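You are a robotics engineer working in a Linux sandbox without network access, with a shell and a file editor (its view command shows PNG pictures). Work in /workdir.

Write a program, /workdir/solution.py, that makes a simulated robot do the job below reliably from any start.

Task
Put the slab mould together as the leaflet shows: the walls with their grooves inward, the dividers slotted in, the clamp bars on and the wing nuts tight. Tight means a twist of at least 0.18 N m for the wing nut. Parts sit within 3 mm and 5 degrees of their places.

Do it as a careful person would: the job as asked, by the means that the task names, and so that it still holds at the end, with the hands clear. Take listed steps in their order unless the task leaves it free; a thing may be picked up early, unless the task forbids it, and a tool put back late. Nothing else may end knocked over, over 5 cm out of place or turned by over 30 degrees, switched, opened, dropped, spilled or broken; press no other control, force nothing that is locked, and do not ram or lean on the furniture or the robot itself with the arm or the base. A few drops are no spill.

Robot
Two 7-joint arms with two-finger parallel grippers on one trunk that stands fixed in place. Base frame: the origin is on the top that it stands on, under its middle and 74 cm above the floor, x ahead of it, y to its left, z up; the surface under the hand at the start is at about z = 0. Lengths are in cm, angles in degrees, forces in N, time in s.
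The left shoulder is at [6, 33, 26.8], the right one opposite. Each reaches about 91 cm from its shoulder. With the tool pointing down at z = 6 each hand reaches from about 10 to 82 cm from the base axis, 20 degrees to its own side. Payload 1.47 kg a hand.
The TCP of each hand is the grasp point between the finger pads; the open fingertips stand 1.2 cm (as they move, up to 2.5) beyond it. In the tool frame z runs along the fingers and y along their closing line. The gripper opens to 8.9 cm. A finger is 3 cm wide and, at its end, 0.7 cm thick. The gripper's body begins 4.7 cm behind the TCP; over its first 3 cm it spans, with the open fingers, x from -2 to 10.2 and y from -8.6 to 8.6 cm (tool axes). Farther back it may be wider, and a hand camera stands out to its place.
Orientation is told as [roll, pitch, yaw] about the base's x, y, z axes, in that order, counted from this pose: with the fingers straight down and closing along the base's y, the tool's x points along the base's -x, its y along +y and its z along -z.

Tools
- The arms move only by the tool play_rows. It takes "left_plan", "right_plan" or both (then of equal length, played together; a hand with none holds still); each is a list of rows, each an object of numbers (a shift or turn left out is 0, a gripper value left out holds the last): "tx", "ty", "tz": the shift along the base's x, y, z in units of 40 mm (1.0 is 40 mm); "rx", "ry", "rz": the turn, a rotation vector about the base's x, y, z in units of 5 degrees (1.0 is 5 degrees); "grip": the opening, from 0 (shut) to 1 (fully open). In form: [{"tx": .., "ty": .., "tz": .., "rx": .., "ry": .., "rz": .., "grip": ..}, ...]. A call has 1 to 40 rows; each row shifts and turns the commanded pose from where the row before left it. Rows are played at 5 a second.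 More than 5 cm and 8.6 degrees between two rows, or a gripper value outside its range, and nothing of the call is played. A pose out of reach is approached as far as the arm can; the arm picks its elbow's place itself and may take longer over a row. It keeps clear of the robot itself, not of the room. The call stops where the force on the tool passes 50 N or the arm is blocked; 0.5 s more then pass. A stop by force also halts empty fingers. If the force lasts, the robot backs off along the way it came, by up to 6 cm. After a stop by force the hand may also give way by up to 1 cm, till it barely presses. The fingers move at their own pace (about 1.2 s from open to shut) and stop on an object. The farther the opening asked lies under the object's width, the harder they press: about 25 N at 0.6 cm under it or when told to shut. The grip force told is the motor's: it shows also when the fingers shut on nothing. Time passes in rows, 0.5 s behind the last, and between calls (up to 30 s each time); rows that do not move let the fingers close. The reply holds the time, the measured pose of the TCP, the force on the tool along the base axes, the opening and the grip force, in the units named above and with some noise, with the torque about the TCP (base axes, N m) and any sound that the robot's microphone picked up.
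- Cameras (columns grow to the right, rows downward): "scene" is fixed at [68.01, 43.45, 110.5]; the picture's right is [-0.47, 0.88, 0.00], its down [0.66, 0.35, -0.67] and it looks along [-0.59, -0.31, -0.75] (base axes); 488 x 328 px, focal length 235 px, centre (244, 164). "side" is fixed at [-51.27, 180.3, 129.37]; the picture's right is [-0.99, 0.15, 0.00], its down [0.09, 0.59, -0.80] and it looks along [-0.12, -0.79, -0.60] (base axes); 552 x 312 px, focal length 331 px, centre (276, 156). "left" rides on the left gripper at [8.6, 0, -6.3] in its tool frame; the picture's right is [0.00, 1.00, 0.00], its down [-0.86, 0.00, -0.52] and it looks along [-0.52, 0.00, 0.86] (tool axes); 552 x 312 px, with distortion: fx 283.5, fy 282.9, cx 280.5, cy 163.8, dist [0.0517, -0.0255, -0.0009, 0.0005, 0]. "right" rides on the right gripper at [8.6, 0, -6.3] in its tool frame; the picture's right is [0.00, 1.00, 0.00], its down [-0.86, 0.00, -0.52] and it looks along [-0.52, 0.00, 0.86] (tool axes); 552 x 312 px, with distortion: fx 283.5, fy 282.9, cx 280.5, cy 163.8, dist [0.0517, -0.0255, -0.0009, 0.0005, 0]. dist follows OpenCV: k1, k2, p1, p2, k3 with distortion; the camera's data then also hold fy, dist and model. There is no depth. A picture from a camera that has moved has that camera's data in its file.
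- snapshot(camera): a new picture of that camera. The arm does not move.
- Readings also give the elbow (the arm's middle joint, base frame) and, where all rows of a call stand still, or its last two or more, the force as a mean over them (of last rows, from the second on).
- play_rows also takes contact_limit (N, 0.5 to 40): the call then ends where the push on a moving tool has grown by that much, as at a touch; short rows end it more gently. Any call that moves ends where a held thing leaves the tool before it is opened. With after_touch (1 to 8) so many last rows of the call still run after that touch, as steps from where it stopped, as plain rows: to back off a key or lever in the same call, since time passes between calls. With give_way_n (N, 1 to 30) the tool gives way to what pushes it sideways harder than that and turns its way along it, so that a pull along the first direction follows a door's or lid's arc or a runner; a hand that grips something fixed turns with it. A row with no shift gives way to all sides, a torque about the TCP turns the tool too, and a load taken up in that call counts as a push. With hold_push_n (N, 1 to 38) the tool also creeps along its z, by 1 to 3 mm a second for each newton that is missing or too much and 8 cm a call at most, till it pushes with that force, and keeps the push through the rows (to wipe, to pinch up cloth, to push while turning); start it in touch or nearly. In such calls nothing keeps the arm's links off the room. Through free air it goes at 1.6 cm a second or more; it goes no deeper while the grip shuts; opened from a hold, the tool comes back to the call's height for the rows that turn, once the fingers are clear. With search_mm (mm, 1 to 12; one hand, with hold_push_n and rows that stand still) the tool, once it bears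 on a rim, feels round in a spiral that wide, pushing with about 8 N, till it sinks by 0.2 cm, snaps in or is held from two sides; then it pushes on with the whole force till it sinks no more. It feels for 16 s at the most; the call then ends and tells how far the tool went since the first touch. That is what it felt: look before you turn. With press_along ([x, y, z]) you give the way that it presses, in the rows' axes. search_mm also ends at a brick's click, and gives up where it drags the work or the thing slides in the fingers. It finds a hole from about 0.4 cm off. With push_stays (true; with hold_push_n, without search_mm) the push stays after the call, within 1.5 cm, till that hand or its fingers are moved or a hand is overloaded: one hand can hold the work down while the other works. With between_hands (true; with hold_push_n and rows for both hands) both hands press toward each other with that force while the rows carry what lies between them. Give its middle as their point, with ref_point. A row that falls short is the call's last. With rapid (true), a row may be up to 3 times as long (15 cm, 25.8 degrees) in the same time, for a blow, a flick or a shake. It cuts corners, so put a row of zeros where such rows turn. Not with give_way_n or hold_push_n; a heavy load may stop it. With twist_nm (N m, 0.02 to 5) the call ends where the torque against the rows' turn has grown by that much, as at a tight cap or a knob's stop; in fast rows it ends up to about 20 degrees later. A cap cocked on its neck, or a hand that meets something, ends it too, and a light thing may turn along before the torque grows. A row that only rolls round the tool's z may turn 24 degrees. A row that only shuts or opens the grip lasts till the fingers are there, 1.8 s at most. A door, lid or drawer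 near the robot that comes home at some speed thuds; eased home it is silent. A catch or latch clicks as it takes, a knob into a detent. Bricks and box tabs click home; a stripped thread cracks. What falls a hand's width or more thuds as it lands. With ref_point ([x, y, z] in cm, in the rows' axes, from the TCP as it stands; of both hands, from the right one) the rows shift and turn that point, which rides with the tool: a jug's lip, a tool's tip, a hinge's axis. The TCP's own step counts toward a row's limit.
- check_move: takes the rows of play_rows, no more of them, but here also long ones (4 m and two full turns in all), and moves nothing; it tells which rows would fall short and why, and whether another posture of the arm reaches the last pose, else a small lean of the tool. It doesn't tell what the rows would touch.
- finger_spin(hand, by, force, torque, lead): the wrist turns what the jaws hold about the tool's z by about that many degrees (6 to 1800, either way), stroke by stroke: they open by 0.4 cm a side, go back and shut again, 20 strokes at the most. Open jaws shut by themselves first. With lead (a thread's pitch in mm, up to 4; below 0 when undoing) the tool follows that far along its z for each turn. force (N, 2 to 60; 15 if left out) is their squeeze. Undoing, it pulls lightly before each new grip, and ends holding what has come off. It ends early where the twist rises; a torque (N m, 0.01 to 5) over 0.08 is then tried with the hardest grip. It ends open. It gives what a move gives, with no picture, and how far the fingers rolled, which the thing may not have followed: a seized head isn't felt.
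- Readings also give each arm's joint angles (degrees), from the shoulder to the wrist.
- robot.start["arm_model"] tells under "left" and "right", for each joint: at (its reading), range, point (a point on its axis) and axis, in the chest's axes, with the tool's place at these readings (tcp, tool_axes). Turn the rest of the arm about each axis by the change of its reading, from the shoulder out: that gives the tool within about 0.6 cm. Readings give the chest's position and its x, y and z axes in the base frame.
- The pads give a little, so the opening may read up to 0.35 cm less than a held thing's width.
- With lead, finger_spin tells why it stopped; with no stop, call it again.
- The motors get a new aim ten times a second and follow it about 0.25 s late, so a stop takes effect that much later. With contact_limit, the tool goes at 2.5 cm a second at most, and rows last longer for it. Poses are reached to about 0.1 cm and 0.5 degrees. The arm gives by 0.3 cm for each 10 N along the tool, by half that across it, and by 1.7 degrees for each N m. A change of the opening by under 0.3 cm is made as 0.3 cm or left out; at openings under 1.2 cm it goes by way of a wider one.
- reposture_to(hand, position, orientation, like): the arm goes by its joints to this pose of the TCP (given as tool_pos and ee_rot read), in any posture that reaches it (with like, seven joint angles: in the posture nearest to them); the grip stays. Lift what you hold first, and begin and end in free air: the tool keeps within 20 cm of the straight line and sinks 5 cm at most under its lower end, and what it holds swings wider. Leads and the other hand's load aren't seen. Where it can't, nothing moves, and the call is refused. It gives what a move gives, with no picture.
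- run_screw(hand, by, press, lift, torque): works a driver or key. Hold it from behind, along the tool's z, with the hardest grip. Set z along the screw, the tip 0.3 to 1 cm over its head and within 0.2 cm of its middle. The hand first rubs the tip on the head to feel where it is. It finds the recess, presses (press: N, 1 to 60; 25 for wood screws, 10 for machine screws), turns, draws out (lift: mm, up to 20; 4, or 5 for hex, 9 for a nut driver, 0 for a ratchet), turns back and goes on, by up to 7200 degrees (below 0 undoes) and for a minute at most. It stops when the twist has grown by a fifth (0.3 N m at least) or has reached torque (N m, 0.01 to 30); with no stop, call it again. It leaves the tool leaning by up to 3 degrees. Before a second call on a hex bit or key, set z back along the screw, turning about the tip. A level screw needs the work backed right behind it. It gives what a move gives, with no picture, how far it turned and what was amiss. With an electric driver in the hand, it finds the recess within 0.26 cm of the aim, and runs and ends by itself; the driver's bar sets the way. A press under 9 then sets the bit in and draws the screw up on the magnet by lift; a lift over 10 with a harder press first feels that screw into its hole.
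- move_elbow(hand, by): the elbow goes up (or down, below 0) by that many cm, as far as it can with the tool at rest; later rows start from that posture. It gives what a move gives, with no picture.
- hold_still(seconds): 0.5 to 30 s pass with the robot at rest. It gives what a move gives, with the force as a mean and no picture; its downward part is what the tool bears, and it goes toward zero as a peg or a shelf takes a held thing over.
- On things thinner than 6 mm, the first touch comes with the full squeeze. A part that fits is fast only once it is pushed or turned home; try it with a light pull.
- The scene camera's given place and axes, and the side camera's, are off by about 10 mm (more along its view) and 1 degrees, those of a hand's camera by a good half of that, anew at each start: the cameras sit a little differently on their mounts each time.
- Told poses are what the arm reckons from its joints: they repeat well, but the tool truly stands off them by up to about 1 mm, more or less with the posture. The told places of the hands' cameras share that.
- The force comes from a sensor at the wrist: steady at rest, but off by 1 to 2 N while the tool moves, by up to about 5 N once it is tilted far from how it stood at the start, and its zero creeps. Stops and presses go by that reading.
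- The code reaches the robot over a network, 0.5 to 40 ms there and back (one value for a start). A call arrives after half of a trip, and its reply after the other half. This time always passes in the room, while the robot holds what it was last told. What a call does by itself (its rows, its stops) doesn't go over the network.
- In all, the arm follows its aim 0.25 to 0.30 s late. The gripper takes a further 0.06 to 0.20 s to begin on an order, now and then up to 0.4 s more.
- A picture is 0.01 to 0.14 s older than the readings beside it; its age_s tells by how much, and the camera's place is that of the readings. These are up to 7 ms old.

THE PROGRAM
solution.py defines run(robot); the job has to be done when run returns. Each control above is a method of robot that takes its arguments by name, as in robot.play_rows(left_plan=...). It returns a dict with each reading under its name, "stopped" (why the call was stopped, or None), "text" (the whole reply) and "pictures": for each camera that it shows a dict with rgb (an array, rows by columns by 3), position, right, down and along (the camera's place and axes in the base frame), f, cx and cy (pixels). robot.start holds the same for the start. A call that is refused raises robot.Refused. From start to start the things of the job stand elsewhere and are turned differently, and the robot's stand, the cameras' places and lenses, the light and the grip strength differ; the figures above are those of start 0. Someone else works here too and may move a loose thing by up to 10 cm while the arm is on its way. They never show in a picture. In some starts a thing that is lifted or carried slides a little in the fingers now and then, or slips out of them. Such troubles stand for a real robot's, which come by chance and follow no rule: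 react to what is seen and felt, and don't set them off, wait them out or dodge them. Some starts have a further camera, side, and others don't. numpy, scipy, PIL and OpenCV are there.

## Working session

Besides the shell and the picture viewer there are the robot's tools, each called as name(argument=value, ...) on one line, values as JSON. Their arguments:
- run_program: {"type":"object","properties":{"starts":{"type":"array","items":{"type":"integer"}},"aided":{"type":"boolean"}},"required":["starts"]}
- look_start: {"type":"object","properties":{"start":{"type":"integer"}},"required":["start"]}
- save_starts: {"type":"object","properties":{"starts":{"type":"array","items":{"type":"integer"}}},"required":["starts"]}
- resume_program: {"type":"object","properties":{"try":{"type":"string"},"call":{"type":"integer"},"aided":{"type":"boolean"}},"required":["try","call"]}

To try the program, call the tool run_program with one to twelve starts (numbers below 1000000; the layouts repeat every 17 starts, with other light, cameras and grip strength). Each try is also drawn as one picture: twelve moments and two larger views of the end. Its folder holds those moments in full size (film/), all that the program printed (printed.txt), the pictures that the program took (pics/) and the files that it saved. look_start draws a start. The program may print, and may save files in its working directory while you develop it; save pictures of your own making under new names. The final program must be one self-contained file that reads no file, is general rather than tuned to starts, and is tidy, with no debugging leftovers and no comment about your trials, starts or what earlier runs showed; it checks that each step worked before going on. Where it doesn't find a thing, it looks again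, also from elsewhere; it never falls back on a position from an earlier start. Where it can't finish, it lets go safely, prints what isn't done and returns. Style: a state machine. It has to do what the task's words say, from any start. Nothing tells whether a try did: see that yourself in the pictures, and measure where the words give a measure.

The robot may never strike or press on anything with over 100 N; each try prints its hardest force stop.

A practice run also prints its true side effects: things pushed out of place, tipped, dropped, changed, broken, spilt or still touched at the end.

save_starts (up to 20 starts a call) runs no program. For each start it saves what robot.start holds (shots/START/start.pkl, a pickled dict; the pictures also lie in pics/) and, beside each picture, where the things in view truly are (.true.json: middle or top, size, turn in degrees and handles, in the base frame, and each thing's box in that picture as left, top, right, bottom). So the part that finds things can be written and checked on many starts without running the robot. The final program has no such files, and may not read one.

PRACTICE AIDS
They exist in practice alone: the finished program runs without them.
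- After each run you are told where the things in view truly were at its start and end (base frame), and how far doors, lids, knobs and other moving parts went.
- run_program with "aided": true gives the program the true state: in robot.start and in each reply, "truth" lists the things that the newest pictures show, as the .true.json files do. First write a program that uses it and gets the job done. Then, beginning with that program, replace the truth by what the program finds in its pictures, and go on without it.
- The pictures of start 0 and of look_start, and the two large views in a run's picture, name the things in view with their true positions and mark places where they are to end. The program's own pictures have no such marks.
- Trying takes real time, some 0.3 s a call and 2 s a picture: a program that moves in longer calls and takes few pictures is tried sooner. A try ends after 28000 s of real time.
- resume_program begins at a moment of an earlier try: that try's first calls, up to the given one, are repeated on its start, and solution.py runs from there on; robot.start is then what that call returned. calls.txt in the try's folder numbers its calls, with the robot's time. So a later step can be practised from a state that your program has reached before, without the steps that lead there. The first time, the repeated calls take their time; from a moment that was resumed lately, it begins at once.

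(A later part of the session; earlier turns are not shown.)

```bash
cd /workdir && cat src/f_find.py src/f_nuts.py src/f_strays.py src/fa_mould.py
```

```text
# ---------------------------------------------------------------- finding things

def warmth(colours):
    return (colours[..., 0] - colours[..., 2]) / (colours[..., 0] + colours[..., 2] + 10)


def not_brown(colours):
    return -np.clip(warmth(colours), 0, 0.4)


def paleness(colours):
    high, low = colours.max(-1), colours.min(-1)
    return np.clip(low / (high + 5), 0.55, 0.85) + 0.1 * np.log(low + 20)


def tinted(tint):
    return lambda colours: np.log(np.maximum(colours @ tint.astype(np.float32), 0) + 25)


class TopView:
    """A feature of the pictures, gathered on a level plane."""

    def __init__(self, views, feature, frame, halves, step, hiding=Boxes()):
        self.frame, self.step = frame, step
        self.counts = np.round(np.array(halves) / step).astype(int)
        xs, ys = (np.arange(-count, count + 1) * step for count in self.counts)
        points = frame(np.stack(np.meshgrid(xs, ys, [0.0]), -1)[:, :, 0])
        total, self.weight = np.zeros((2, len(ys), len(xs)), np.float32)
        for view in views:
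            pixels = view.project(points)
            rays = view.pose.p - points
            trust = sample(view.free_mask(hiding), pixels) * (30 * rays[..., 2] / (rays * rays).sum(-1)) ** 2
            total += trust * sample(feature(view.colours()), pixels)
            self.weight += trust
        known = self.weight > 0.01
        self.values = total / np.maximum(self.weight, 1e-6)
        self.values[~known] = np.median(self.values[known]) if known.any() else 0

    def place(self, column, line):
        return self.frame(np.r_[(np.array([column, line]) - self.counts) * self.step, 0])

    def search(self, pairs, angles, count, apart=2.0):
        """Best places for a pattern of patches (x, y, length, width): in each pair the first outshines the second."""
        side = int(np.hypot(*self.counts)) + 1
        border = int(max(max(abs(x), abs(y)) for pair in pairs for x, y, _, _ in pair) / self.step) + 1
        inner, found = 2 * side + 1, []
        for angle in angles:
            turn = spin(angle * Z)[:2, :2]
            warp = np.c_[turn, self.counts - turn @ np.full(2, side + border)]
            turned = cv2.warpAffine(self.values, warp, (inner + 2 * border,) * 2, borderMode=cv2.BORDER_REPLICATE,
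                                    flags=cv2.INTER_LINEAR | cv2.WARP_INVERSE_MAP)
            means = {size: cv2.blur(turned, tuple(2 * int(extent / self.step / 2) + 1 for extent in size))
                     for size in {patch[2:] for pair in pairs for patch in pair}}

            def mean(patch):
                left, top = (border + round(at / self.step) for at in patch[:2])
                return means[patch[2:]][top:top + inner, left:left + inner]

            steps = [mean(bright) - mean(dark) for bright, dark in pairs]
            score = 0.75 * functools.reduce(cv2.min, steps) + 0.25 / len(steps) * sum(steps)
            for _ in range(count):
                _, best, _, at = cv2.minMaxLoc(score)
                cv2.circle(score, at, round(apart / self.step), -9.0, -1)
                centre = self.place(*warp @ np.r_[np.add(at, border), 1])
                found.append((best, Pose(centre, self.frame.R @ spin(angle * Z))))
        best_apart = []
        for score, pose in sorted(found, key=lambda each: -each[0]):
            if all(np.linalg.norm(pose.p - other.p) > apart for _, other in best_apart):
                best_apart.append((score, pose))
                if len(best_apart) == count:
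                    break
        return best_apart


def strip_pattern(length, width):
    """A strip that outshines its sides, third by third, and what lies beyond its ends."""
    third, core, flank = length / 3, 0.7 * width, 0.5
    pairs = [((x * third, 0, third, core), (x * third, side * (width / 2 + 0.45), third, flank))
             for x in (-1, 0, 1) for side in (-1, 1)]
    return pairs + [((end * (length / 2 - 0.7), 0, 0.8, core), (end * (length / 2 + 0.7), 0, 0.8, core))
                    for end in (-1, 1)]


def find_base(views):
    """The base, roughly and up to a quarter turn: a pale square within a brown frame."""
    pairs = [((7 * x, 7 * y) + size, (10.3 * x, 10.3 * y) + size)
             for x, y, size in ((1, 0, (2, 13)), (-1, 0, (2, 13)), (0, 1, (13, 2)), (0, -1, (13, 2)))]
    plan = TopView(views, not_brown, flat(30, 0, FLOOR_TOP), (70, 100), 0.4)
    score, pose = plan.search(pairs, np.arange(0, 90, 3), 1)[0]
    return pose.at_height(0) if score > 0.12 else None


def find_leaflet(views, base):
    """The middle of the leaflet's foot, with y pointing away from the reader."""
    pairs = [((x, 1.2, 13, 1.2), (x, -0.9, 13, 0.8)) for x in (-13.5, 0, 13.5)]
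    pairs += [((end * 19, 1.5, 2.4, 2), (end * 23.5, 0.5, 2.4, 2)) for end in (-1, 1)]
    plan = TopView(views, paleness, base, (40, 40), 0.4)
    score, pose = plan.search(pairs, np.arange(0, 360, 1.5), 1)[0]
    return pose if score > 0.05 else None


def leaflet_boxes(foot):
    """The leaning leaflet with its stand, and the room's wall behind it."""
    sheet = Boxes.spanning((-22.5, 22.5, 0, 8, 0, 30)).placed(Pose(R=spin(-26.8 * X)))
    return (sheet + Boxes.spanning((-22.5, 22.5, 12, 20, 0, 27), (-200, 200, 19.5, 40, 0, 150))).placed(foot)


def white_balance(views, base, eye):
    """Learns a camera's colour cast from the mould's white floor."""
    grid = np.linspace(-6, 6, 9)
    points = base(np.stack(np.meshgrid(grid, grid, [FLOOR_TOP]), -1).reshape(-1, 3))
    seen = [np.zeros((0, 3))]
    for view in views:
        if view.eye is eye:
            pixels = view.project(points)[None]
            seen.append(sample(view.rgb, pixels)[sample(view.free_mask(), pixels) > 0.99])
    seen = np.vstack(seen)
    seen = seen[(seen.max(1) < 250) & (seen.min(1) > 60)]
    if len(seen) > 20:
        eye.balance = np.median(seen.mean(1, keepdims=True) / seen, 0).astype(np.float32)


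def notch_evidence(views, thing, scenery):
    """How clearly the grooves or slots show that a part would have on its upper side."""
    gaps = thing.outline.gaps
    if not len(gaps):
        return 0.13
    feature = tinted(thing.outline.tint[0])
    blockers = joined(other.boxes for other in scenery if other is not thing)
    points = thing.pose(np.r_[gaps, gaps + 1.2 * X, gaps - 1.2 * X])
    total = weight = 0.0
    for view in views:
        pixels = view.project(points)
        usable = view.within(pixels) & ~(blockers + view.robot_boxes).hide(points, view.pose.p)
        usable = usable.reshape(3, -1).all(0)
        if usable.any():
            values = sample(feature(view.colours(0.3)), pixels[None]).reshape(3, -1)
            trust = np.linalg.norm(thing.pose.p - view.pose.p) ** -4
            total += trust * (values[1:].mean(0) - values[0])[usable].sum()
            weight += trust * usable.sum()
    return total / weight if weight else 0.0


def right_way_round(views, thing, kinds, axes, scenery):
    """Of the parts that have a thing's shape, half turned or not, the one whose notches show best."""
    poses = [thing.pose] + [thing.pose @ Pose().turned(180 * axis, thing.kind.middle) for axis in axes]
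    options = [Thing(kind, pose) for kind in kinds for pose in poses]
    log('    notches', [round(notch_evidence(views, option, scenery), 2) for option in options])
    return max(options, key=lambda option: notch_evidence(views, option, scenery))


LOOSE = (1.0, 1.0, 0.3, 0.3, 1.0, 4.0)


def find_standing(views, kinds, frame, halves, scenery, count):
    """Parts of like shape that stand upright on a level frame."""
    kind, found = kinds[0], []
    plan = TopView(views, tinted(kind.outlines[0].tint[0]), frame.raised(kind.height), halves, 0.15)
    for score, pose in plan.search(strip_pattern(kind.length, kind.width), np.arange(0, 180, 1.5), count):
        thing = Thing(kind, pose.raised(-kind.height))
        group = Group([thing], LOOSE)
        fit(views, [group], scenery, reaches=FINE)
        log('  standing', kind.name, '%.2f %.2f' % (score, group.quality), thing.pose.p, round(thing.pose.yaw, 1))
        if score > 0.15 and group.quality > 0.5:
            found.append(right_way_round(views, thing, kinds, [Z], scenery))
    return found


def holder_boxes(parts, bench, width, rim):
    """The holder of a row of parts: its plate, which begins by the rim's width before the first part, and its pegs."""
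    first = min(parts, key=lambda part: abs(bench.local(part.pose.p)[0]))
    frame = flat(*first.pose.p, heading(first.pose.R[:, 0] * np.sign(first.pose.R[:, 0] @ bench.R[:, 1])))
    away = -np.sign(frame.local(bench.p)[1])
    boxes = Boxes.spanning((-17, 11, -rim * away, (width - rim) * away, -HOLDER_TOP, -0.1)).placed(frame)
    for part in parts:
        half = part.kind.width / 2 + 0.65
        boxes += Boxes.spanning(*[(x - 0.75, x + 0.75, -half, half, 0, 1.1) for x in (-5.5, 5.5)]).placed(part.pose)
    free_spots = frame([(x, away * (share * width - rim), 0) for x in (-11.5, 0) for share in (0.25, 0.5, 0.75)])
    return boxes, list(free_spots)


# ---------------------------------------------------------------- finding wing nuts

def goldness(colours):
    red, green, blue = np.moveaxis(colours, -1, 0)
    return np.clip(((np.minimum(red, green) - blue) / (np.maximum(red, green) + 8) - 0.2) / 0.2, 0, 1)


def nearest_views(views, point, blockers, count):
    """The nearest views that show a point."""
    showing = [view for view in views if view.within(view.project(point), 10)
               and not (blockers + view.robot_boxes).hide(point[None], view.pose.p)[0]]
    return sorted(showing, key=lambda view: np.linalg.norm(point - view.pose.p))[:count]


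class NutSight:
    """The brass-coloured patches around a point in some views, to be compared with a wing nut's silhouette."""

    SIDE, PITCH = 40, 0.17
    RESTS = [spin(115 * X), spin(102 * X) @ spin(10 * Z), spin(102 * X) @ spin(-10 * Z), np.eye(3)]

    def __init__(self, views, point, blockers):
        self.views = nearest_views(views, point, blockers, 6)
        grid = np.stack(np.meshgrid(*[np.arange(self.SIDE) - (self.SIDE - 1) / 2] * 2), -1)
        self.frames, gold, trust = [], [], []
        for view in self.views:
            distance = view.pose.local(point)[2]
            centre, scale = view.project(point), self.PITCH * view.focal[0] / distance
            pixels = centre + scale * grid
            self.frames.append((centre, scale))
            gold.append(sample(goldness(view.colours(0.4)), pixels))
            glare = cv2.dilate((view.rgb[..., :2].min(2) > 235) * np.float32(1), np.ones((3, 3)))
            clear = (0.3 * view.free_mask() + 0.7 * view.free_mask(blockers)) * (1 - glare)
            trust.append(sample(clear, pixels) * min(1, 25 / distance))
        self.gold, self.trust = np.array(gold), np.array(trust)

    def silhouettes(self, pose):
        images = np.zeros((len(self.views), 3 * self.SIDE, 3 * self.SIDE), np.float32)
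        corners = pose(NUT_PIECES - NUT.middle)
        for image, view, (centre, scale) in zip(images, self.views, self.frames):
            for piece in ((view.project(corners) - centre) / scale + self.SIDE / 2) * 3 - 0.5:
                cv2.fillConvexPoly(image, cv2.convexHull((16 * piece).round().astype(np.int32)), 1.0, shift=4)
        return np.array([cv2.resize(image, None, fx=1 / 3, fy=1 / 3, interpolation=cv2.INTER_AREA) for image in images])

    def weighed(self, images, blur):
        return np.ravel([cv2.GaussianBlur(image, (0, 0), blur) for image in images * self.trust])

    def misfit(self, pose, blur):
        return self.weighed(self.silhouettes(pose) - self.gold, blur)

    def quality(self, pose):
        """Overlap of the silhouettes and the brass colour in and around them."""
        shapes = self.silhouettes(pose)
        near = np.array([cv2.dilate(shape, np.ones((9, 9))) for shape in shapes]) * self.trust
        return float((np.minimum(shapes, self.gold) * near).sum() / max((np.maximum(shapes, self.gold) * near).sum(), 1))

    def without_rims(self, rates, pose, blur):
        """Takes out of the rates what a soft picture could mimic: it makes the brass look thinner."""
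        rims = np.array([shape - cv2.erode(shape, None) for shape in self.silhouettes(pose)])
        for alone in np.eye(len(rims), dtype=np.float32):
            rim = self.weighed(rims * alone[:, None, None], blur)
            rates = rates - np.outer(rim, rim @ rates) / (rim @ rim + 1e-3)
        return rates

    def adjust(self, start, doubt, blurs=(3, 2, 1.2, 0.8, 0.8, 0.8)):
        """The pose of the nut's middle that fits best near a start."""
        probes, total = np.array([0.08] * 3 + [4.0] * 3), np.zeros(6)

        def posed(step):
            return start.moved(step[:3]) @ Pose(R=spin(step[3:]))

        for blur in blurs:
            misfit = self.misfit(posed(total), blur)
            rates = np.array([self.misfit(posed(total + probe), blur) - misfit for probe in np.diag(probes)]).T / probes
            if blur < 1:
                rates = self.without_rims(rates, posed(total), blur)
            stiffness = np.array(doubt, float) ** -2 / blur
            total -= np.linalg.solve(rates.T @ rates + np.diag(stiffness), rates.T @ misfit + stiffness * total)
        return posed(total)

    def locate(self, point, height_doubt=1.0):
        """The nut near a point, however it lies, and how well it fits."""
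        point = self.adjust(Pose(point, self.RESTS[0]), (1, 1, height_doubt, 0.1, 0.1, 0.1), (5, 4, 4)).p
        starts = [Pose(point, spin(yaw * Z) @ rest) for rest in self.RESTS[::3] for yaw in range(0, 360, 20)]
        starts = sorted(starts, key=lambda pose: np.linalg.norm(self.misfit(pose, 1.5)))[:5]
        poses = [self.adjust(start, (1, 1, height_doubt, 12, 30, 12)) for start in starts]
        pose = max(poses, key=self.quality)
        return self.quality(pose), Thing(NUT, pose.backed(NUT.height / 2))


def find_nuts(views, frame, halves, heights, scenery):
    """Wing nuts that are not yet among the scenery, best first."""
    blockers = joined(thing.boxes for thing in scenery)
    peaks, found = [], []
    for height in heights:
        plan = TopView(views, goldness, frame.at_height(height), halves, 0.25, blockers.above(height))
        blobs = cv2.GaussianBlur(plan.values, (0, 0), 3) - cv2.GaussianBlur(plan.values, (0, 0), 10)
        for _ in range(10):
            _, best, _, at = cv2.minMaxLoc(blobs)
            cv2.circle(blobs, at, 9, 0.0, -1)
            peaks.append((best, plan.place(*at)))
    for strength, point in sorted(peaks, key=lambda each: -each[0])[:12]:
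        nuts = [thing for thing in scenery if thing.kind is NUT] + [nut for _, nut in found]
        if strength > 0.12 and all(np.linalg.norm(nut.middle - point) > 2.2 for nut in nuts):
            sight = NutSight(views, point, blockers)
            if len(sight.views) >= 2:
                quality, nut = sight.locate(point)
                log('   nut? %.2f q %.2f' % (strength, quality), point, nut.middle, len(sight.views))
                if quality > 0.55 and blockers.distance(nut.boxes) > -0.5:
                    nut.views = sight.views
                    found.append((quality, nut))
    return [nut for _, nut in sorted(found, key=lambda each: -each[0])]


# ---------------------------------------------------------------- finding parts that have fallen or been moved

def anneal(score, start, spread, rounds=12, count=300):
    """The best pose near a start by a narrowing random search; the spread holds 3 shifts and 3 turns."""
    chance = np.random.default_rng(0)
    mean, root = np.zeros(6), np.diag(np.array(spread, float))
    for _ in range(rounds):
        steps = mean + chance.standard_normal((count, 6)) @ root.T
        steps[0] = mean
        turns = Rotation.from_rotvec(steps[:, 3:], degrees=True).as_matrix()
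        scores = score(start(steps[:, :3]), start.R @ turns)
        elite = steps[np.argsort(-scores)[:count // 10]]
        root = np.linalg.cholesky(0.7 * np.cov(elite.T) + 0.3 * root @ root.T + 1e-8 * np.eye(6))
        mean = elite.mean(0)
    return scores.max(), start @ Pose(mean[:3], spin(mean[3:]))


def face_scorer(views, kind, width, depth, blur):
    """Scores poses of a part's middle by how much its upper face, so wide, outshines what lies around it."""
    feature, inset = tinted(kind.outlines[0].tint[0]), min(2 * blur, width / 2)
    images = [cv2.GaussianBlur(feature(view.colours()), (0, 0), 6 * blur) for view in views]
    masks = [view.free_mask() for view in views]
    edge = [(x, side * width / 2, 0, side) for x in np.linspace(-0.45, 0.45, 9) * kind.length for side in (1, -1)]
    edge += [(side * kind.length / 2, y * width, side, 0) for y in (-0.25, 0, 0.25) for side in (1, -1)]
    edge, outward = (np.c_[half, np.zeros(len(edge))] for half in np.hsplit(np.array(edge), 2))
    probes = np.r_[edge - inset * outward, edge + 2 * blur * outward] + depth / 2 * Z

    def score(centres, axes):
        points = centres[:, None] + probes @ axes.transpose(0, 2, 1)
        total = weight = 0.0
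        for view, image, mask in zip(views, images, masks):
            pixels = view.project(points)
            inside, outside = np.hsplit(sample(image, pixels), 2)
            free = np.minimum(*np.hsplit(sample(mask, pixels), 2))
            total, weight = total + free * np.tanh((inside - outside) / 0.3), weight + free
        return (total / (weight + 1)).mean(1)
    return score


ANYHOW = (1.0, 1.0, 1.0, 15.0, 6.0, 4.0)


def find_stray(views, kind, point, radius, scenery):
    """A part near a point that is not yet among the scenery, however it lies; None if there is none."""
    blockers = joined(thing.boxes for thing in scenery)
    feature, trials = tinted(kind.outlines[0].tint[0]), []
    plans = [TopView(views, feature, flat(*point[:2], height), (radius + 12,) * 2, 0.2) for height in np.arange(1, 13, 1.6)]
    for quarter, width, depth in ((0, kind.width, kind.height), (90, kind.height, kind.width)):
        seeds = [seed for plan in plans
                 for seed in plan.search(strip_pattern(kind.length, 0.85 * width), np.arange(0, 180, 3), 4)]
        seeds = [pose.backed(depth / 2) for _, pose in sorted(seeds, key=lambda seed: -seed[0])]
        seeds = [pose for pose in seeds if all(np.linalg.norm((pose.p - thing.middle)[:2]) > 1 for thing in scenery[1:])]
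        rough, fine = (face_scorer(views, kind, width, depth, blur) for blur in (0.4, 0.2))
        for seed in seeds[:10]:
            _, pose = anneal(rough, seed, (1.0, 0.6, 1.0, 20 if width > 2 else 3, 7, 3), 7, 200)
            score, pose = anneal(fine, pose, (0.3, 0.2, 0.3, 8 if width > 2 else 3, 2, 1), 6, 150)
            trials.append((score, (pose @ Pose(R=spin(quarter * X))).backed(kind.height / 2)))
    found = []
    for score, pose in sorted(trials, key=lambda trial: -trial[0])[:6]:
        thing = Thing(kind, pose)
        fit(views, [Group([thing], ANYHOW, pose.backed(-kind.height / 2))], scenery)
        thing = right_way_round(views, thing, [kind], [X, Y, Z], scenery)
        group = Group([thing], ANYHOW, thing.pose.backed(-kind.height / 2))
        fit(views, [group], scenery, reaches=FINE)
        overlap = -(blockers + BENCH).distance(thing.boxes)
        log('   stray %.2f q %.2f %.2f overlap %.2f' % (score, group.quality, group.ends_quality, overlap), thing.middle, thing.pose.R[2], group.spread)
        if group.quality > 0.55 and group.ends_quality > 0.3 and overlap < 0.35:
            thing.views = views
            found.append((score + group.quality, thing))
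    return max(found, key=lambda each: each[0])[1] if found else None


# ---------------------------------------------------------------- the mould

STROKE_OPENING = 4.4


class Place:
    """Where a part belongs on the base. From the entry height down, it has only a fine play."""

    def __init__(self, kind, pose, entry):
        self.kind, self.pose, self.entry = kind, pose, entry
        self.turns = range(0, 360, 30) if kind is NUT else (0,) if kind.grooves else (0, 180)
        self.sweep = range(0, -211, -30) if kind is NUT else (0,)
        self.thing = None


def leaflet_steps():
    """The places of the parts, step by step as the leaflet shows them."""
    return [[Place(LONG_WALL, flat(0, 8.8 * side, PLATE_TOP, 90 + 90 * side), PLATE_TOP + 0.8) for side in (1, -1)],
            [Place(SHORT_WALL, flat(9.0 * side, 0, PLATE_TOP, 90 * side), RIM) for side in (1, -1)],
            [Place(TWO_SLOT, flat(0, 0, FLOOR_TOP), RIM)],
            [Place(ONE_SLOT, flat(CELL * side, 0, FLOOR_TOP, 90), RIM) for side in (1, -1)],
            [Place(BAR, flat(9.0 * side, 0, RIM, 90), STUD_TOP) for side in (1, -1)],
            [Place(NUT, flat(x, y, RIM + BAR.height), STUD_TOP) for x, y in STUDS]]


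class Mould:
    """The base and the parts that have been put on it."""

    def __init__(self, pose):
        self.base = Thing(BASE, pose)
        self.level = 0.0
        self.steps = leaflet_steps()

    @property
    def places(self):
        return [place for step in self.steps for place in step]

    @property
    def things(self):
        return [self.base] + [place.thing for place in self.places if place.thing]

    def open_places(self):
        """The empty places of the first step that isn't done."""
        return next(filter(None, ([place for place in step if not place.thing] for step in self.steps)), [])

    def target(self, place, turn=0):
        """The pose for a part, lined up with the grooves that take its ends."""
        pose = self.base.pose @ place.pose.turned(turn * Z)
        grooves = [thing.pose(groove) for thing in self.things for groove in thing.kind.grooves]
        ends = pose(np.outer((-0.5, 0.5), place.kind.length * X))
        near = [groove for end in ends for groove in grooves if np.linalg.norm((groove - end)[:2]) < 0.5]
        if len(near) != 2:
            return pose
        return flat(*np.mean(near, 0)[:2], pose.p[2], heading(near[1] - near[0]))

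    def measure(self, views, scenery, doubt=1.0):
        """Fits the mould to new views, first as a whole and then part by part."""
        things = [Thing(thing.kind, thing.pose.raised(self.level - self.base.pose.p[2])) for thing in self.things]
        scenery = [thing for thing in scenery if thing not in self.things]
        whole = Group(things, (doubt, doubt, 0.08, 0.07, 0.07, 3 * doubt))
        fit(views, [whole], scenery)
        log('  mould q %.2f n %d' % (whole.quality, whole.seen.sum()), whole.total, whole.spread)
        if whole.quality < 0.5:
            raise Trouble("the mould is not where it was")
        singles = [Group([thing], (0.05, 0.05, 0, 0, 0, 0.2)) for thing in things if thing.kind.outlines]
        fit(views, singles, scenery, reaches=(2, 1.5))
        log('   singles', [(g.things[0].kind.name[:5], round(g.quality, 2), int(g.seen.sum()), g.total[[0, 1, 5]].round(3).tolist()) for g in singles])
        for known, thing in zip(self.things, things):
            height = known.pose.p[2] - self.base.pose.p[2] + things[0].pose.p[2]
            thing.pose = flat(*thing.pose.p[:2], height, thing.pose.yaw)
        for known, thing in zip(self.things, things):
            known.pose = thing.pose
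```

```bash
cd /workdir && cat src/g_room.py src/ga_grips.py
```

```text
# ---------------------------------------------------------------- keeping clear

TRUNK = Boxes.column(0, 0, 5.6, 0, 5) + Boxes.column(0, 0, 5.0, 5, 16) + Boxes.column(0, 0, 2.5, 16, 100)
WRIST_MARGIN = 10.0


class Room:
    """What stands around the arms, and ways that keep clear of it."""

    def __init__(self, arms):
        self.arms = arms
        self.fixtures = Boxes()
        self.mould, self.loose, self.free_spots = None, [], []

    @property
    def things(self):
        return (self.mould.things if self.mould else []) + self.loose

    def other(self, arm):
        return self.arms[1 - self.arms.index(arm)]

    def obstacles(self, arm, without=(), other_arm=True):
        """Everything that this arm could hit; the other arm may be left out if it is to be parked."""
        other = self.other(arm)
        boxes = BENCH + TRUNK + self.fixtures + joined(t.boxes for t in self.things if t not in without)
        return boxes + (other.boxes if other_arm else other.pedestal)

    @staticmethod
    def gap(arm, pose, hand_boxes, obstacles, wrist_margin=WRIST_MARGIN):
        """Clearance of an arm with its tool at a pose; minus infinity where it can't get there."""
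        joints = arm.chain.solve(pose)
        if joints is None or arm.chain.margin(joints) < wrist_margin:
            return -math.inf
        return min(hand_boxes.placed(pose).distance(obstacles + arm.pedestal),
                   arm.chain.links(joints).distance(obstacles) + 1.0)

    def effort(self, arm, pose, opening, thing=None):
        """How awkward it is to come down to a pose with the fingers open; infinite where it can't be done."""
        hand, obstacles = gripper_boxes(opening, 0.7), self.obstacles(arm, [thing], other_arm=False)
        if any(self.gap(arm, via, hand, obstacles) < 0.1 for via in (pose, pose.raised(2.5))):
            return math.inf
        clearance = self.gap(arm, pose.backed(7), hand, obstacles)
        if clearance < 0.5:
            return math.inf
        joints = arm.chain.solve(pose)
        return max(0, 30 - arm.chain.margin(joints)) / 6 + max(0, 3 - clearance) / 2 + abs(joints[3] - 120) / 60

    @staticmethod
    def within_reach(arm, pose):
        """The pose, drawn toward the shoulder if it would stretch the arm."""
        inward = unit((arm.chain.shoulder - pose.p) * [1, 1, 0])
        for pull in np.arange(0, 20, 1.5):
            joints = arm.chain.solve(pose.moved(pull * inward))
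            if joints is not None and joints[3] > 36:
                return pose.moved(pull * inward)
        return pose

    def way(self, arm, goal, margin=2.0):
        """Poses that lead up, across and down to the goal, as low as is safe, each with its clearance."""
        start, obstacles = arm.pose, self.obstacles(arm)
        hand = arm.hand_boxes
        first, last = arm.chain.solve(start, loosely=True), arm.chain.solve(goal)
        if first is None or last is None:
            raise Trouble(f"a pose is out of the {arm.hand} hand's reach")
        at_start, at_goal = (hand.placed(pose).distance(obstacles) for pose in (start, goal))
        count = math.ceil(max(np.abs(last - first).max() / 10, np.linalg.norm(goal.p - start.p) / 4, 1))
        shares = np.arange(count + 1) / count
        arc = [arm.chain.frames(first + share * (last - first))[0] for share in shares]
        chord = [Pose(start.p + share * (goal.p - start.p), via.R) for share, via in zip(shares, arc)]
        inward = [via.moved(12 * math.sin(math.pi * share) * unit((arm.chain.shoulder - via.p) * [1, 1, 0]))
                  for share, via in zip(shares, arc)]

        def routes(need):
            for height in np.arange(max(start.p[2], goal.p[2]), 52, 4.0):
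                up, down = ([(end.at_height(z), min(need, near - 0.3)) for z in np.arange(height, end.p[2] + 0.1, -4.0)]
                            for end, near in ((start, at_start), (goal, at_goal)))
                for track in (chord, arc, inward):
                    yield up[::-1] + [(via.at_height(height), need) for via in track[1:-1]] + down

        for need in (margin, 0.8):
            for route in itertools.chain([[(via, need) for via in chord[1:-1]]], routes(need)):
                way = []
                for via, least in route:
                    via = self.within_reach(arm, via)
                    gap = self.gap(arm, via, hand, obstacles, 2)
                    if gap < least:
                        break
                    way.append((via, gap))
                else:
                    return way + [(goal, 0.0)]
        raise Trouble(f"no free way was found for the {arm.hand} hand")

    def go(self, arm, goal):
        """Moves along a free way, in legs between which the elbow is brought back."""
        leg = []
        for via, gap in self.way(arm, goal):
            leg.append(via)
            if via is goal or len(leg) >= 7 and gap > 4:
                arm.follow(leg)
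                if via is not goal:
                    arm.straighten()
                leg = []

    def park(self, arm):
        """Takes an arm out of the other's way, as far to its own side as the room allows."""
        side = np.sign(arm.chain.shoulder[1])
        hand, obstacles = arm.hand_boxes, self.obstacles(arm)
        for azimuth in side * np.array([85, 65, 45, 25, 5, -15, -30, -45]):
            for radius in (32, 26):
                goal = Pose(arm.chain.shoulder * [1, 1, 0] + radius * direction(azimuth) + 34 * Z,
                            tool_axes(azimuth + 180))
                if np.linalg.norm(goal.p - arm.pose.p) < 1:
                    return
                if self.gap(arm, goal, hand, obstacles) > 3:
                    with contextlib.suppress(Trouble):
                        return self.go(arm, goal)
        raise Trouble(f"no place was found to park the {arm.hand} arm")

    def view(self, arm):
        """A new picture of this arm's camera."""
        picture = arm.link.call("snapshot", camera=arm.hand)["pictures"][arm.hand]
        fingers = finger_boxes(arm.opening).grown(0.15).placed(arm.pose)
        return View(picture, arm.eye, TRUNK + self.other(arm).boxes + arm.pedestal + fingers)

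    def viewpoints(self, arm, point, distance, count, slants=(CAMERA_SLANT, 15, 45, 0, 55)):
        """Up to so many safe poses from which the camera sees a point, spread round it."""
        hand = arm.hand_boxes
        obstacles = self.obstacles(arm, other_arm=False)
        screens = self.fixtures + TRUNK + arm.pedestal + self.other(arm).pedestal
        azimuth, poses = heading(point - arm.chain.shoulder), []
        for roll in range(20, 341, 20):
            for slant in slants:
                pose = looking_at(point, distance, azimuth + roll, slant)
                if (self.gap(arm, pose, hand, obstacles, 17) > 2.5
                        and not screens.hide(point[None], pose(CAMERA_AT))[0]):
                    poses.append(pose)
                    break
        picks = sorted({int((index + 0.5) * len(poses) / count) for index in range(count)})
        poses = [poses[index] for index in picks] if poses else []
        return poses if (arm.pose.yaw + 180 - azimuth) % 360 < 180 else poses[::-1]

    def views_from(self, arm, poses):
        """Pictures from those of the poses that can be reached."""
        views = []
        if poses:
            self.park(self.other(arm))
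        for pose in poses:
            with contextlib.suppress(Trouble):
                self.go(arm, pose)
                views.append(self.view(arm))
        return views


# ---------------------------------------------------------------- grips

class Grip:
    """A way to hold a part: the tool's pose in the part's frame, the width held and the opening before.

    A low grip needs the fingertips just above what the part lies on.
    """

    def __init__(self, pose, width, opening, cost, low=False):
        self.pose, self.width, self.opening, self.cost, self.low = pose, width, opening, cost, low

    def mirrored(self, symmetry):
        return Grip(symmetry @ self.pose, self.width, self.opening, self.cost, self.low)

    def leaves_room_for(self, other):
        """Whether a second hand can hold the part at the same time, and come and go."""
        if self.pose.R[:, 2] @ other.pose.R[:, 2] < -0.75:
            return False
        ours, theirs = (joined(gripper_boxes(grip.opening).placed(grip.pose.backed(back)) for back in (0, 4))
                        for grip in (self, other))
        return ours.distance(theirs) > 0.45


def side_grips(kind, quarters, offsets, leans):
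    """Grips from the long sides of a part, off its middle toward the camera, with the tool's pitch and roll."""
    grips = []
    for quarter, yaw, offset, (pitch, roll) in itertools.product(quarters, (0, 180), offsets, leans):
        width, height = (kind.height, kind.width) if quarter % 180 else (kind.width, kind.height)
        opening, R = width + (1.0 if roll else 1.5), tool_axes(yaw, pitch, roll)
        lowest = min(0.2, height / 4) + 1.5 * abs(R[2, 0]) + (opening / 2 + 0.7) * abs(R[2, 1])
        if lowest < 0.85 * height:
            tip = (max(height - 2.7, lowest) - height / 2) * Z - offset * direction(yaw)
            pose = Pose(kind.middle, spin(quarter * X)) @ Pose(tip, R).backed(finger_reach(width))
            cost = abs(pitch) / 8 + (pitch < 0) + abs(roll) / 3 + abs(offset - offsets[0]) / 3
            grips.append(Grip(pose, width, opening, cost, low=height < 1 or roll != 0))
    return grips


def nut_grips(nut, twists):
    """Grips from above on a nut as it lies; without a twist the fingers close on the ends of its wings."""
    corners, grips = nut.pose(NUT_PIECES.reshape(-1, 3)), []
    for twist, offset, pitch in itertools.product(twists, (-1.0, -0.5, 0, 0.5, 1.0), (0, 15, -15)):
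        yaw = nut.pose.yaw + 90 + twist
        across, R = (corners - nut.middle) @ direction(yaw + 90), tool_axes(yaw, pitch)
        width, shift = np.ptp(across), offset * direction(yaw) + (across.max() + across.min()) / 2 * direction(yaw + 90)
        tip = Pose(nut.middle + shift, R).at_height(corners[:, 2].min() + 0.12 + 1.5 * abs(R[2, 0]))
        cost = abs(pitch) / 6 + abs(shift @ nut.pose.R[:, 2] + 0.3) + abs(wrap(twist, 180)) / 45
        grips.append(Grip(nut.pose.inv() @ tip.backed(finger_reach(width)), width, width + 1.0, cost, low=True))
    return grips


SEATING_GRIPS = {kind: side_grips(kind, [0], offsets, [(pitch, 0) for pitch in (0, 12, -12, 24)]) for kind, offsets in (
    (LONG_WALL, (1.6, 4.0)), (SHORT_WALL, (1.5, 4.0)), (TWO_SLOT, (1.5, 4.0)), (ONE_SLOT, (2.4, 4.5)), (BAR, (4.6, 7.0)))}
SEATING_GRIPS[NUT] = [Grip(Pose(1.3 * Z, TOOL_DOWN).backed(finger_reach(NUT.width)), NUT.width, 1.5, 0.0)]


def passing_grips(kind, leans):
    """Grips from all sides and all along a part, for a hand that only passes it on."""
    far = kind.length / 2 - 2.2
    return side_grips(kind, range(0, 360, 90), (3.5, far, 0, -3.5, -far), leans)


# ---------------------------------------------------------------- planning

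class Hold:
    """One hand's share in moving a part. The hand that seats it has a place, and the turn that the part gets there."""

    def __init__(self, arm, grip, cost, place=None, turn=0):
        self.arm, self.grip, self.cost, self.place, self.turn = arm, grip, cost, place, turn

    def mirrored(self, symmetry):
        return Hold(self.arm, self.grip.mirrored(symmetry), self.cost, self.place, self.turn)


class Plan:
    """How a part gets to its place, or else to a better spot: the holds, and its poses where two hands meet."""

    def __init__(self, thing, holds, meetings=(), spot=None):
        self.thing, self.holds, self.meetings, self.spot = thing, list(holds), list(meetings), spot


def cheapest_first(holds):
    return sorted((hold for hold in holds if hold.cost < math.inf), key=lambda hold: hold.cost)


class Planner:
    """Chooses hands and grips."""

    def __init__(self, room):
        self.room = room
        self.failed_picks = []

    def pick_cost(self, arm, grip, thing):
        pose = thing.pose @ grip.pose
        if pose.R[2, 2] > -0.5:
            return math.inf
        failures = sum(np.linalg.norm(pose.p - other.p) < 1.2 and (pose.R * other.R).sum() > 2.9 for other in self.failed_picks)
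        return grip.cost + 3 * failures + 6 * (1 + pose.R[2, 2]) + self.room.effort(arm, pose, grip.opening, thing)

    def picks(self, thing, grips):
        return cheapest_first(Hold(arm, grip, self.pick_cost(arm, grip, thing)) for arm in self.room.arms for grip in grips)

    def puts(self, places):
        """All the holds with which a part can be seated in one of the places."""
        @functools.cache
        def effort(arm, grip, place, turn):
            opening = STROKE_OPENING if place.kind is NUT else grip.opening
            return self.room.effort(arm, self.room.mould.target(place, turn) @ grip.pose, opening)

        return cheapest_first(
            Hold(arm, grip, grip.cost + max(effort(arm, grip, place, (turn + more) % 360) for more in place.sweep), place, turn)
            for arm in self.room.arms for place in places for grip in SEATING_GRIPS[place.kind] for turn in place.turns)

    def plan(self, places, things):
        """The simplest plan that brings one of the things to one of the places, or None."""
        puts = self.puts(places)
        direct = []
        for thing in things:
            thing.relabel()
            for pick in self.picks(thing, SEATING_GRIPS[thing.kind]):
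                direct += [(pick.cost + put.cost - pick.grip.cost, Plan(thing, [put])) for put in puts
                           if put.arm is pick.arm and put.grip is pick.grip]
        if direct:
            return min(direct, key=lambda each: each[0])[1]
        ways = (self.pass_nut, self.set_aside) if places[0].kind is NUT else (self.pass_once, self.pass_twice)
        return next(filter(None, (way(thing, puts) for way in ways for thing in things)), None)

    def relay(self, thing, chains, tries=12):
        """A plan for the cheapest chain of holds whose hands can meet."""
        chains = (chain for chain in sorted(chains, key=lambda chain: sum(hold.cost for hold in chain))
                  if all(giver.grip.leaves_room_for(taker.grip) for giver, taker in zip(chain, chain[1:])))
        meeting = functools.cache(lambda giver, taker: self.meeting(thing, giver, taker))
        for chain in itertools.islice(chains, tries):
            if all(meeting(*pair) for pair in zip(chain, chain[1:])):
                return Plan(thing, chain, [meeting(*pair) for pair in zip(chain, chain[1:])])
        return None

    @staticmethod
    def takers(puts):
        """For each hand and grip its best put, on every side of the part that is alike."""
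        best = {(put.arm, put.grip): put for put in puts[::-1]}
        return [put.mirrored(symmetry) for put in best.values() for symmetry in put.place.kind.symmetries]

    def any_picks(self, thing):
        leans = [(0, 0), (24, 0), (-24, 0), (0, 12), (0, -12), (0, 18), (0, -18)]
        return self.picks(thing, passing_grips(thing.kind, leans))[:16]

    def pass_once(self, thing, puts, picks=None):
        pairs = itertools.product(self.any_picks(thing) if picks is None else picks, self.takers(puts))
        return self.relay(thing, [(pick, put) for pick, put in pairs if pick.arm is not put.arm])

    def pass_twice(self, thing, puts):
        between = [Hold(arm, grip, grip.cost) for arm in self.room.arms for grip in passing_grips(thing.kind, [(0, 0)])]
        chains = []
        for pick in self.any_picks(thing)[:6]:
            seconds = [hold for hold in between if hold.arm is not pick.arm and pick.grip.leaves_room_for(hold.grip)]
            chains += [(pick, second, put) for second in seconds for put in self.takers(puts)
                       if put.arm is pick.arm and put.grip.cost < 2]
        return self.relay(thing, chains, 24)

    def pass_nut(self, nut, puts):
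        return self.pass_once(nut, puts, self.picks(nut, nut_grips(nut, (0, 180))))

    def set_aside(self, nut, puts):
        """A plan that lays a nut where a hand can take it that needn't also screw it on."""
        givers = {self.room.other(put.arm) for put in puts}
        for pick in self.picks(nut, nut_grips(nut, range(0, 360, 30)))[:6]:
            options = []
            for spot, turn in itertools.product(self.room.free_spots, range(0, 360, 30)):
                laid = Thing(NUT, nut.pose.turned(turn * Z, nut.middle).moved(spot + 0.6 * Z - nut.middle))
                cost = self.room.effort(pick.arm, laid.pose @ pick.grip.pose, pick.grip.opening + 2, nut)
                if cost < math.inf:
                    grips = [grip for grip in nut_grips(laid, (0, 180)) if grip.cost < 0.25]
                    cost += min((self.pick_cost(arm, grip, laid) for arm in givers for grip in grips), default=math.inf)
                    options.append((cost + np.linalg.norm(spot - nut.middle) / 30, laid.pose))
            cost, spot = min(options, key=lambda each: each[0], default=(math.inf, None))
            if cost < math.inf:
                return Plan(nut, [pick], spot=spot)
        return None

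    def meeting(self, thing, giver, taker):
        """A pose of a part in which both hands can hold it, low and not over the mould; None if there is none."""
        wrists = [hold.grip.pose(-20 * Z) for hold in (giver, taker)]
        up = -unit(giver.grip.pose.R[:, 2] + taker.grip.pose.R[:, 2])
        side = unit(np.cross(up, wrists[0] - wrists[1]))
        upright = Pose((giver.grip.pose.p + taker.grip.pose.p) / 2, np.c_[np.cross(side, up), side, up]).inv()
        facing = heading(giver.arm.chain.shoulder - taker.arm.chain.shoulder)
        mould = self.room.mould.base.pose.p

        def awkwardness(option):
            x, y, z, swing = option
            over_mould = max(0, 21 - math.hypot(x - mould[0], y - mould[1]))
            return z / 8 + abs(swing) / 60 + over_mould / 4 + np.linalg.norm((x, y) - thing.middle[:2]) / 40

        @functools.cache
        def clear(arm):
            return self.room.obstacles(arm, [thing], other_arm=False)

        options = itertools.product((24, 32, 40), range(-28, 29, 8), (11, 17, 25), (0, 25, -25, 50, -50, 80, -80))
        for x, y, z, swing in sorted(options, key=awkwardness):
            pose = flat(x, y, z, facing + swing) @ upright
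            if thing.kind.boxes.placed(pose).distance(clear(giver.arm)) < 3:
                continue
            bodies = []
            for hold in (giver, taker):
                tool, hand = pose @ hold.grip.pose, gripper_boxes(hold.grip.opening)
                if any(self.room.gap(hold.arm, via, hand, clear(hold.arm), 17) < 2.5 for via in (tool, tool.backed(7))):
                    break
                bodies.append((hold.arm.chain.links(hold.arm.chain.solve(tool)), hand.placed(tool)))
            else:
                (links, hand), (other_links, other_hand) = bodies
                if min(links.distance(other_links + other_hand), hand.distance(other_links)) > 2:
                    return pose
        return None
```

```bash
cd /workdir && cat src/h_job.py
```

```text
# ---------------------------------------------------------------- the job

class Job:
    """The state machine. Each state is a method that returns the next state."""

    def __init__(self, robot):
        link = Link(robot)
        self.arms = [Arm(link, hand) for hand in HANDS]
        self.room = Room(self.arms)
        self.views, self.loose = [], self.room.loose
        self.mould = self.leaflet = None

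    def nearest_first(self, point):
        return sorted(self.arms, key=lambda arm: np.linalg.norm((point - arm.chain.shoulder)[:2]))

    def look_around(self):
        """Each hand turns on the spot, high up, to find the base and the leaflet."""
        for arm in self.arms:
            spot = arm.pose.at_height(38)
            arm.line(spot)
            azimuth = heading(spot.p - arm.chain.shoulder)
            rolls = np.linspace(30, 330, 5)[::1 if -azimuth % 360 < 180 else -1]
            arm.reposture(Pose(spot.p, tool_axes(azimuth + rolls[0])))
            for roll in rolls:
                arm.line(Pose(spot.p, tool_axes(azimuth + roll)))
                self.views.append(self.room.view(arm))
            arm.straighten()
        base = find_base(self.views)
        if base is None:
            raise Trouble("the base was not found")
        for arm in self.arms:
            white_balance(self.views, base, arm.eye)
        self.leaflet = find_leaflet(self.views, base)
        if self.leaflet is None:
            raise Trouble("the leaflet was not found")
        self.mould = self.room.mould = Mould(base)
        self.room.fixtures = leaflet_boxes(self.leaflet)
        return self.calibrate

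    def calibrate(self):
        """Views of the base from all round give its place, and how the cameras sit on the hands."""
        middle = self.mould.base.pose(FLOOR_TOP * Z)
        for arm in self.nearest_first(middle)[::-1]:
            poses = self.room.viewpoints(arm, middle, 30, 5)
            poses += self.room.viewpoints(arm, middle, 25, 2, slants=(0, 15, 45))[::-1]
            self.views += self.room.views_from(arm, poses)
        eyes, trials = [arm.eye for arm in self.arms], []
        for quarter in (0, 90):
            for eye in eyes:
                eye.error = np.zeros(6)
            group = Group([Thing(BASE, self.mould.base.pose.turned(quarter * Z))], (1, 1, 0.05, 0, 0, 4))
            fit(self.views, [group], eyes=eyes, reaches=(12, 9) + COARSE)
            trials.append((group.quality, group.things[0].pose, [eye.error for eye in eyes]))
        quality, self.mould.base.pose, errors = max(trials, key=lambda trial: trial[0])
        for eye, error in zip(eyes, errors):
            eye.error = error
            white_balance(self.views, self.mould.base.pose, eye)
        log('calibrate', [t[0] for t in trials], self.mould.base.pose.p, self.mould.base.pose.yaw, errors, [e.balance for e in eyes])
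        if quality < 0.6:
            raise Trouble("the base's outline does not fit the pictures")
        return self.survey

    def look_over(self, spots, distance, count):
        """Views of spots on the bench, each by the nearer arm that can see it."""
        plans = {arm: [] for arm in self.arms}
        for spot in spots:
            for arm in self.nearest_first(spot):
                poses = self.room.viewpoints(arm, spot, distance, count)
                plans[arm] += poses
                if poses:
                    break
        return [view for arm, poses in plans.items() for view in self.room.views_from(arm, poses)]

    def survey(self):
        """Finds the walls, the dividers and the bars beside the base."""
        bench = Pose(self.mould.base.pose.p, self.leaflet.R)
        self.views += self.look_over(bench([(x, 3, 3) for x in (-36, -22, 22, 36)]), 30, 2)
        for kind, count in ((LONG_WALL, 2), (SHORT_WALL, 2), (ONE_SLOT, 3), (BAR, 2)):
            for score, quality, thing in find_parts(self.views, kind, bench, (56, 28), HOLDER_TOP, self.mould.things, count):
                if kind.grooves and groove_evidence(self.views, thing) < 0:
                    thing.pose = thing.pose.turned(180 * Z)
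                if kind is ONE_SLOT and slot_evidence(self.views, thing) > 0.2:
                    thing.kind = TWO_SLOT
                self.loose.append(thing)
                log('  found', thing.kind.name, '%.2f %.2f' % (score, quality), thing.pose.p, round(thing.pose.yaw, 1))
        eyes = [arm.eye for arm in self.arms]
        groups = [Group([self.mould.base], (1, 1, 0.1, 0, 0, 4))] + [Group([thing], LOOSE) for thing in self.loose]
        fit(self.views, groups, eyes=eyes, reaches=(5,) + FINE)
        self.mould.level = self.mould.base.pose.p[2]
        log('  eyes', [e.error for e in eyes], [round(g.quality, 2) for g in groups])
        return self.choose

    def choose(self):
        """Chooses the next part, its place, the hand and the grip."""
        places = self.mould.open_places()
        if not places:
            return None
        kind, options = places[0].kind, []
        for arm, grip in itertools.product(self.arms, SEATING_GRIPS[kind]):
            picks = [(self.room.effort(arm, thing.pose @ grip.pose, grip, thing), thing)
                     for thing in self.loose if thing.kind is kind]
            puts = [(self.room.effort(arm, self.mould.target(place, turn) @ grip.pose, grip), place, turn)
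                    for place in places for turn in place.turns]
            options += [(grip.cost + pick + put, arm, grip, thing, place, turn)
                        for pick, thing in picks for put, place, turn in puts]
        effort, self.arm, self.grip, self.thing, self.place, self.turn = min(options, key=lambda each: each[0])
        log('  choose', kind.name, effort, self.arm.hand, self.grip.pose.p, self.grip.cost, self.thing.pose.p, self.place.pose.p, self.turn)
        if effort == math.inf:
            raise Trouble(f"no hand can bring the {kind.name} to its place")
        return self.pick_up

    def pick_up(self):
        arm, thing, grip = self.arm, self.thing, self.grip
        self.room.park(self.room.other(arm))
        arm.set_opening(grip.opening)
        self.room.go(arm, (thing.pose @ grip.pose).raised(7))
        arm.straighten()
        group = Group([thing], (1, 1, 0.03, 0, 0, 3))
        fit([self.room.view(arm)], [group], self.room.things)
        log('  before pick q %.2f n %d' % (group.quality, group.seen), group.total, group.spread)
        if group.quality < 0.5:
            raise Trouble(f"the {thing.kind.name} is not where it was")
        goal = thing.pose @ grip.pose
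        arm.line(goal.raised(3.5))
        if arm.feel(goal.p - arm.pose.p, step=0.4):
            raise Trouble(f"the fingers met something at the {thing.kind.name}")
        if abs(arm.shut() - grip.width + 0.1) > 0.3:
            raise Trouble(f"the fingers missed the {thing.kind.name}")
        log('  gripped', arm.opening, arm.wrench(), arm.pose.gap(goal))
        arm.take(thing)
        self.loose.remove(thing)
        self.measure_held(self.room.view(arm))
        if arm.feel(2 * Z, limit=10, step=0.4):
            raise Trouble(f"the {thing.kind.name} did not come free")
        arm.line(goal.raised(7))
        log('  lifted', arm.opening, arm.wrench())
        self.measure_held(self.room.view(arm))
        return self.line_up

    def measure_held(self, view):
        arm = self.arm
        tool = arm.pose
        free = Thing(arm.held.kind, tool @ arm.held.pose)
        group = Group([free], (1, 0.1, 0.5, 0, 4, 0.3), Pose(tool.p, free.pose.R))
        fit([view], [group])
        log('  held free q %.2f n %d' % (group.quality, group.seen), group.total, group.spread)
        thing = Thing(arm.held.kind, tool @ arm.held.pose)
        group = Group([thing], (1, 0.1, 0, 0, 0, 0.3), Pose(tool.p, thing.pose.R))
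        fit([view], [group])
        log('  held tight q %.2f' % group.quality, group.total)
        arm.held.pose = tool.inv() @ thing.pose
        return thing

    def aim(self, height):
        """The tool's pose that holds the part over its place, with its foot at this height."""
        return self.mould.target(self.place, self.turn).at_height(height + self.mould.base.pose.p[2]) @ self.arm.held.pose.inv()

    def line_up(self):
        arm = self.arm
        self.room.go(arm, self.aim(STUD_TOP + 2.5))
        arm.straighten()
        for look in range(3):
            view = self.room.view(arm)
            held = self.measure_held(view)
            self.mould.measure([view], self.room.things + [held], 0.15 if look else 1.0)
            goal = self.aim(self.place.entry + 0.5)
            log('  line up', look, arm.pose.gap(goal))
            if look == 0:
                arm.line(goal.at_height(arm.pose.p[2]))
                if arm.feel(goal.p - arm.pose.p, step=0.4):
                    raise Trouble(f"the {held.kind.name} met something over its place")
            arm.settle(goal)
        return self.seat

    def seat(self):
        arm, place = self.arm, self.place
        goal = self.aim(place.pose.p[2])
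        frame = goal @ arm.held.pose
        entry = place.entry - place.pose.p[2]
        zero = arm.wrench()

        def left():
            return arm.pose.p[2] - goal.p[2]

        for dx, dy, dyaw in SEARCH:
            aim = frame @ flat(dx, dy, 0, dyaw) @ arm.held.pose.inv()
            if dx or dy or dyaw:
                arm.settle(aim.at_height(arm.pose.p[2] + 0.25))
            err = frame.local((arm.pose @ arm.held.pose).p)
            stopped = left() > entry - 0.3 and arm.feel((entry - 0.45 - left()) * Z, limit=1.0, step=0.06)
            log('   entered' if not stopped else '   blocked', left() - entry)
            if not stopped:
                stopped = arm.feel((-0.4 - left()) * Z, limit=4.0)
            at_stop = arm.read('contact_force') - zero[0], arm.read('wrist_torque') - zero[1]
            force, torque = arm.wrench()
            log('  peck', err, frame.local((arm.pose @ arm.held.pose).p), round(wrap((arm.pose @ arm.held.pose).yaw - frame.yaw), 2), stopped, 'F', at_stop[0] @ frame.R, (force - zero[0]) @ frame.R, 'T', at_stop[1] @ frame.R, (torque - zero[1]) @ frame.R)
            if left() < 0.25:
                return self.let_go
        raise Trouble(f"the {place.kind.name} did not go in")

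    def let_go(self):
        arm, place = self.arm, self.place
        self.measure_held(self.room.view(arm))
        if place.outward.any():
            arm.feel(0.25 * self.mould.base.pose.R @ place.outward, limit=2.0, step=0.05)
            log('  outward', arm.wrench(), arm.pose.gap(self.aim(place.pose.p[2])))
        thing = Thing(place.kind, self.mould.target(place, self.turn))
        arm.set_opening(self.grip.opening)
        arm.held = None
        arm.line(arm.pose.raised(9))
        arm.set_opening(FULL_OPEN)
        place.thing = thing
        views = [self.room.view(arm)]
        self.mould.measure(views, self.room.things)
        for each in self.mould.places:
            if each.thing:
                local = self.mould.base.pose.inv() @ each.thing.pose
                log('    ', each.kind.name, local.p - each.pose.p, round(wrap(local.yaw - each.pose.yaw, 180), 2))
        return self.choose


SEARCH = [(0, 0, 0)] + [(r * math.cos(a), r * math.sin(a), 0) for r in (0.06, 0.12, 0.18) for a in np.arange(8) * 3 * math.pi / 4]
```

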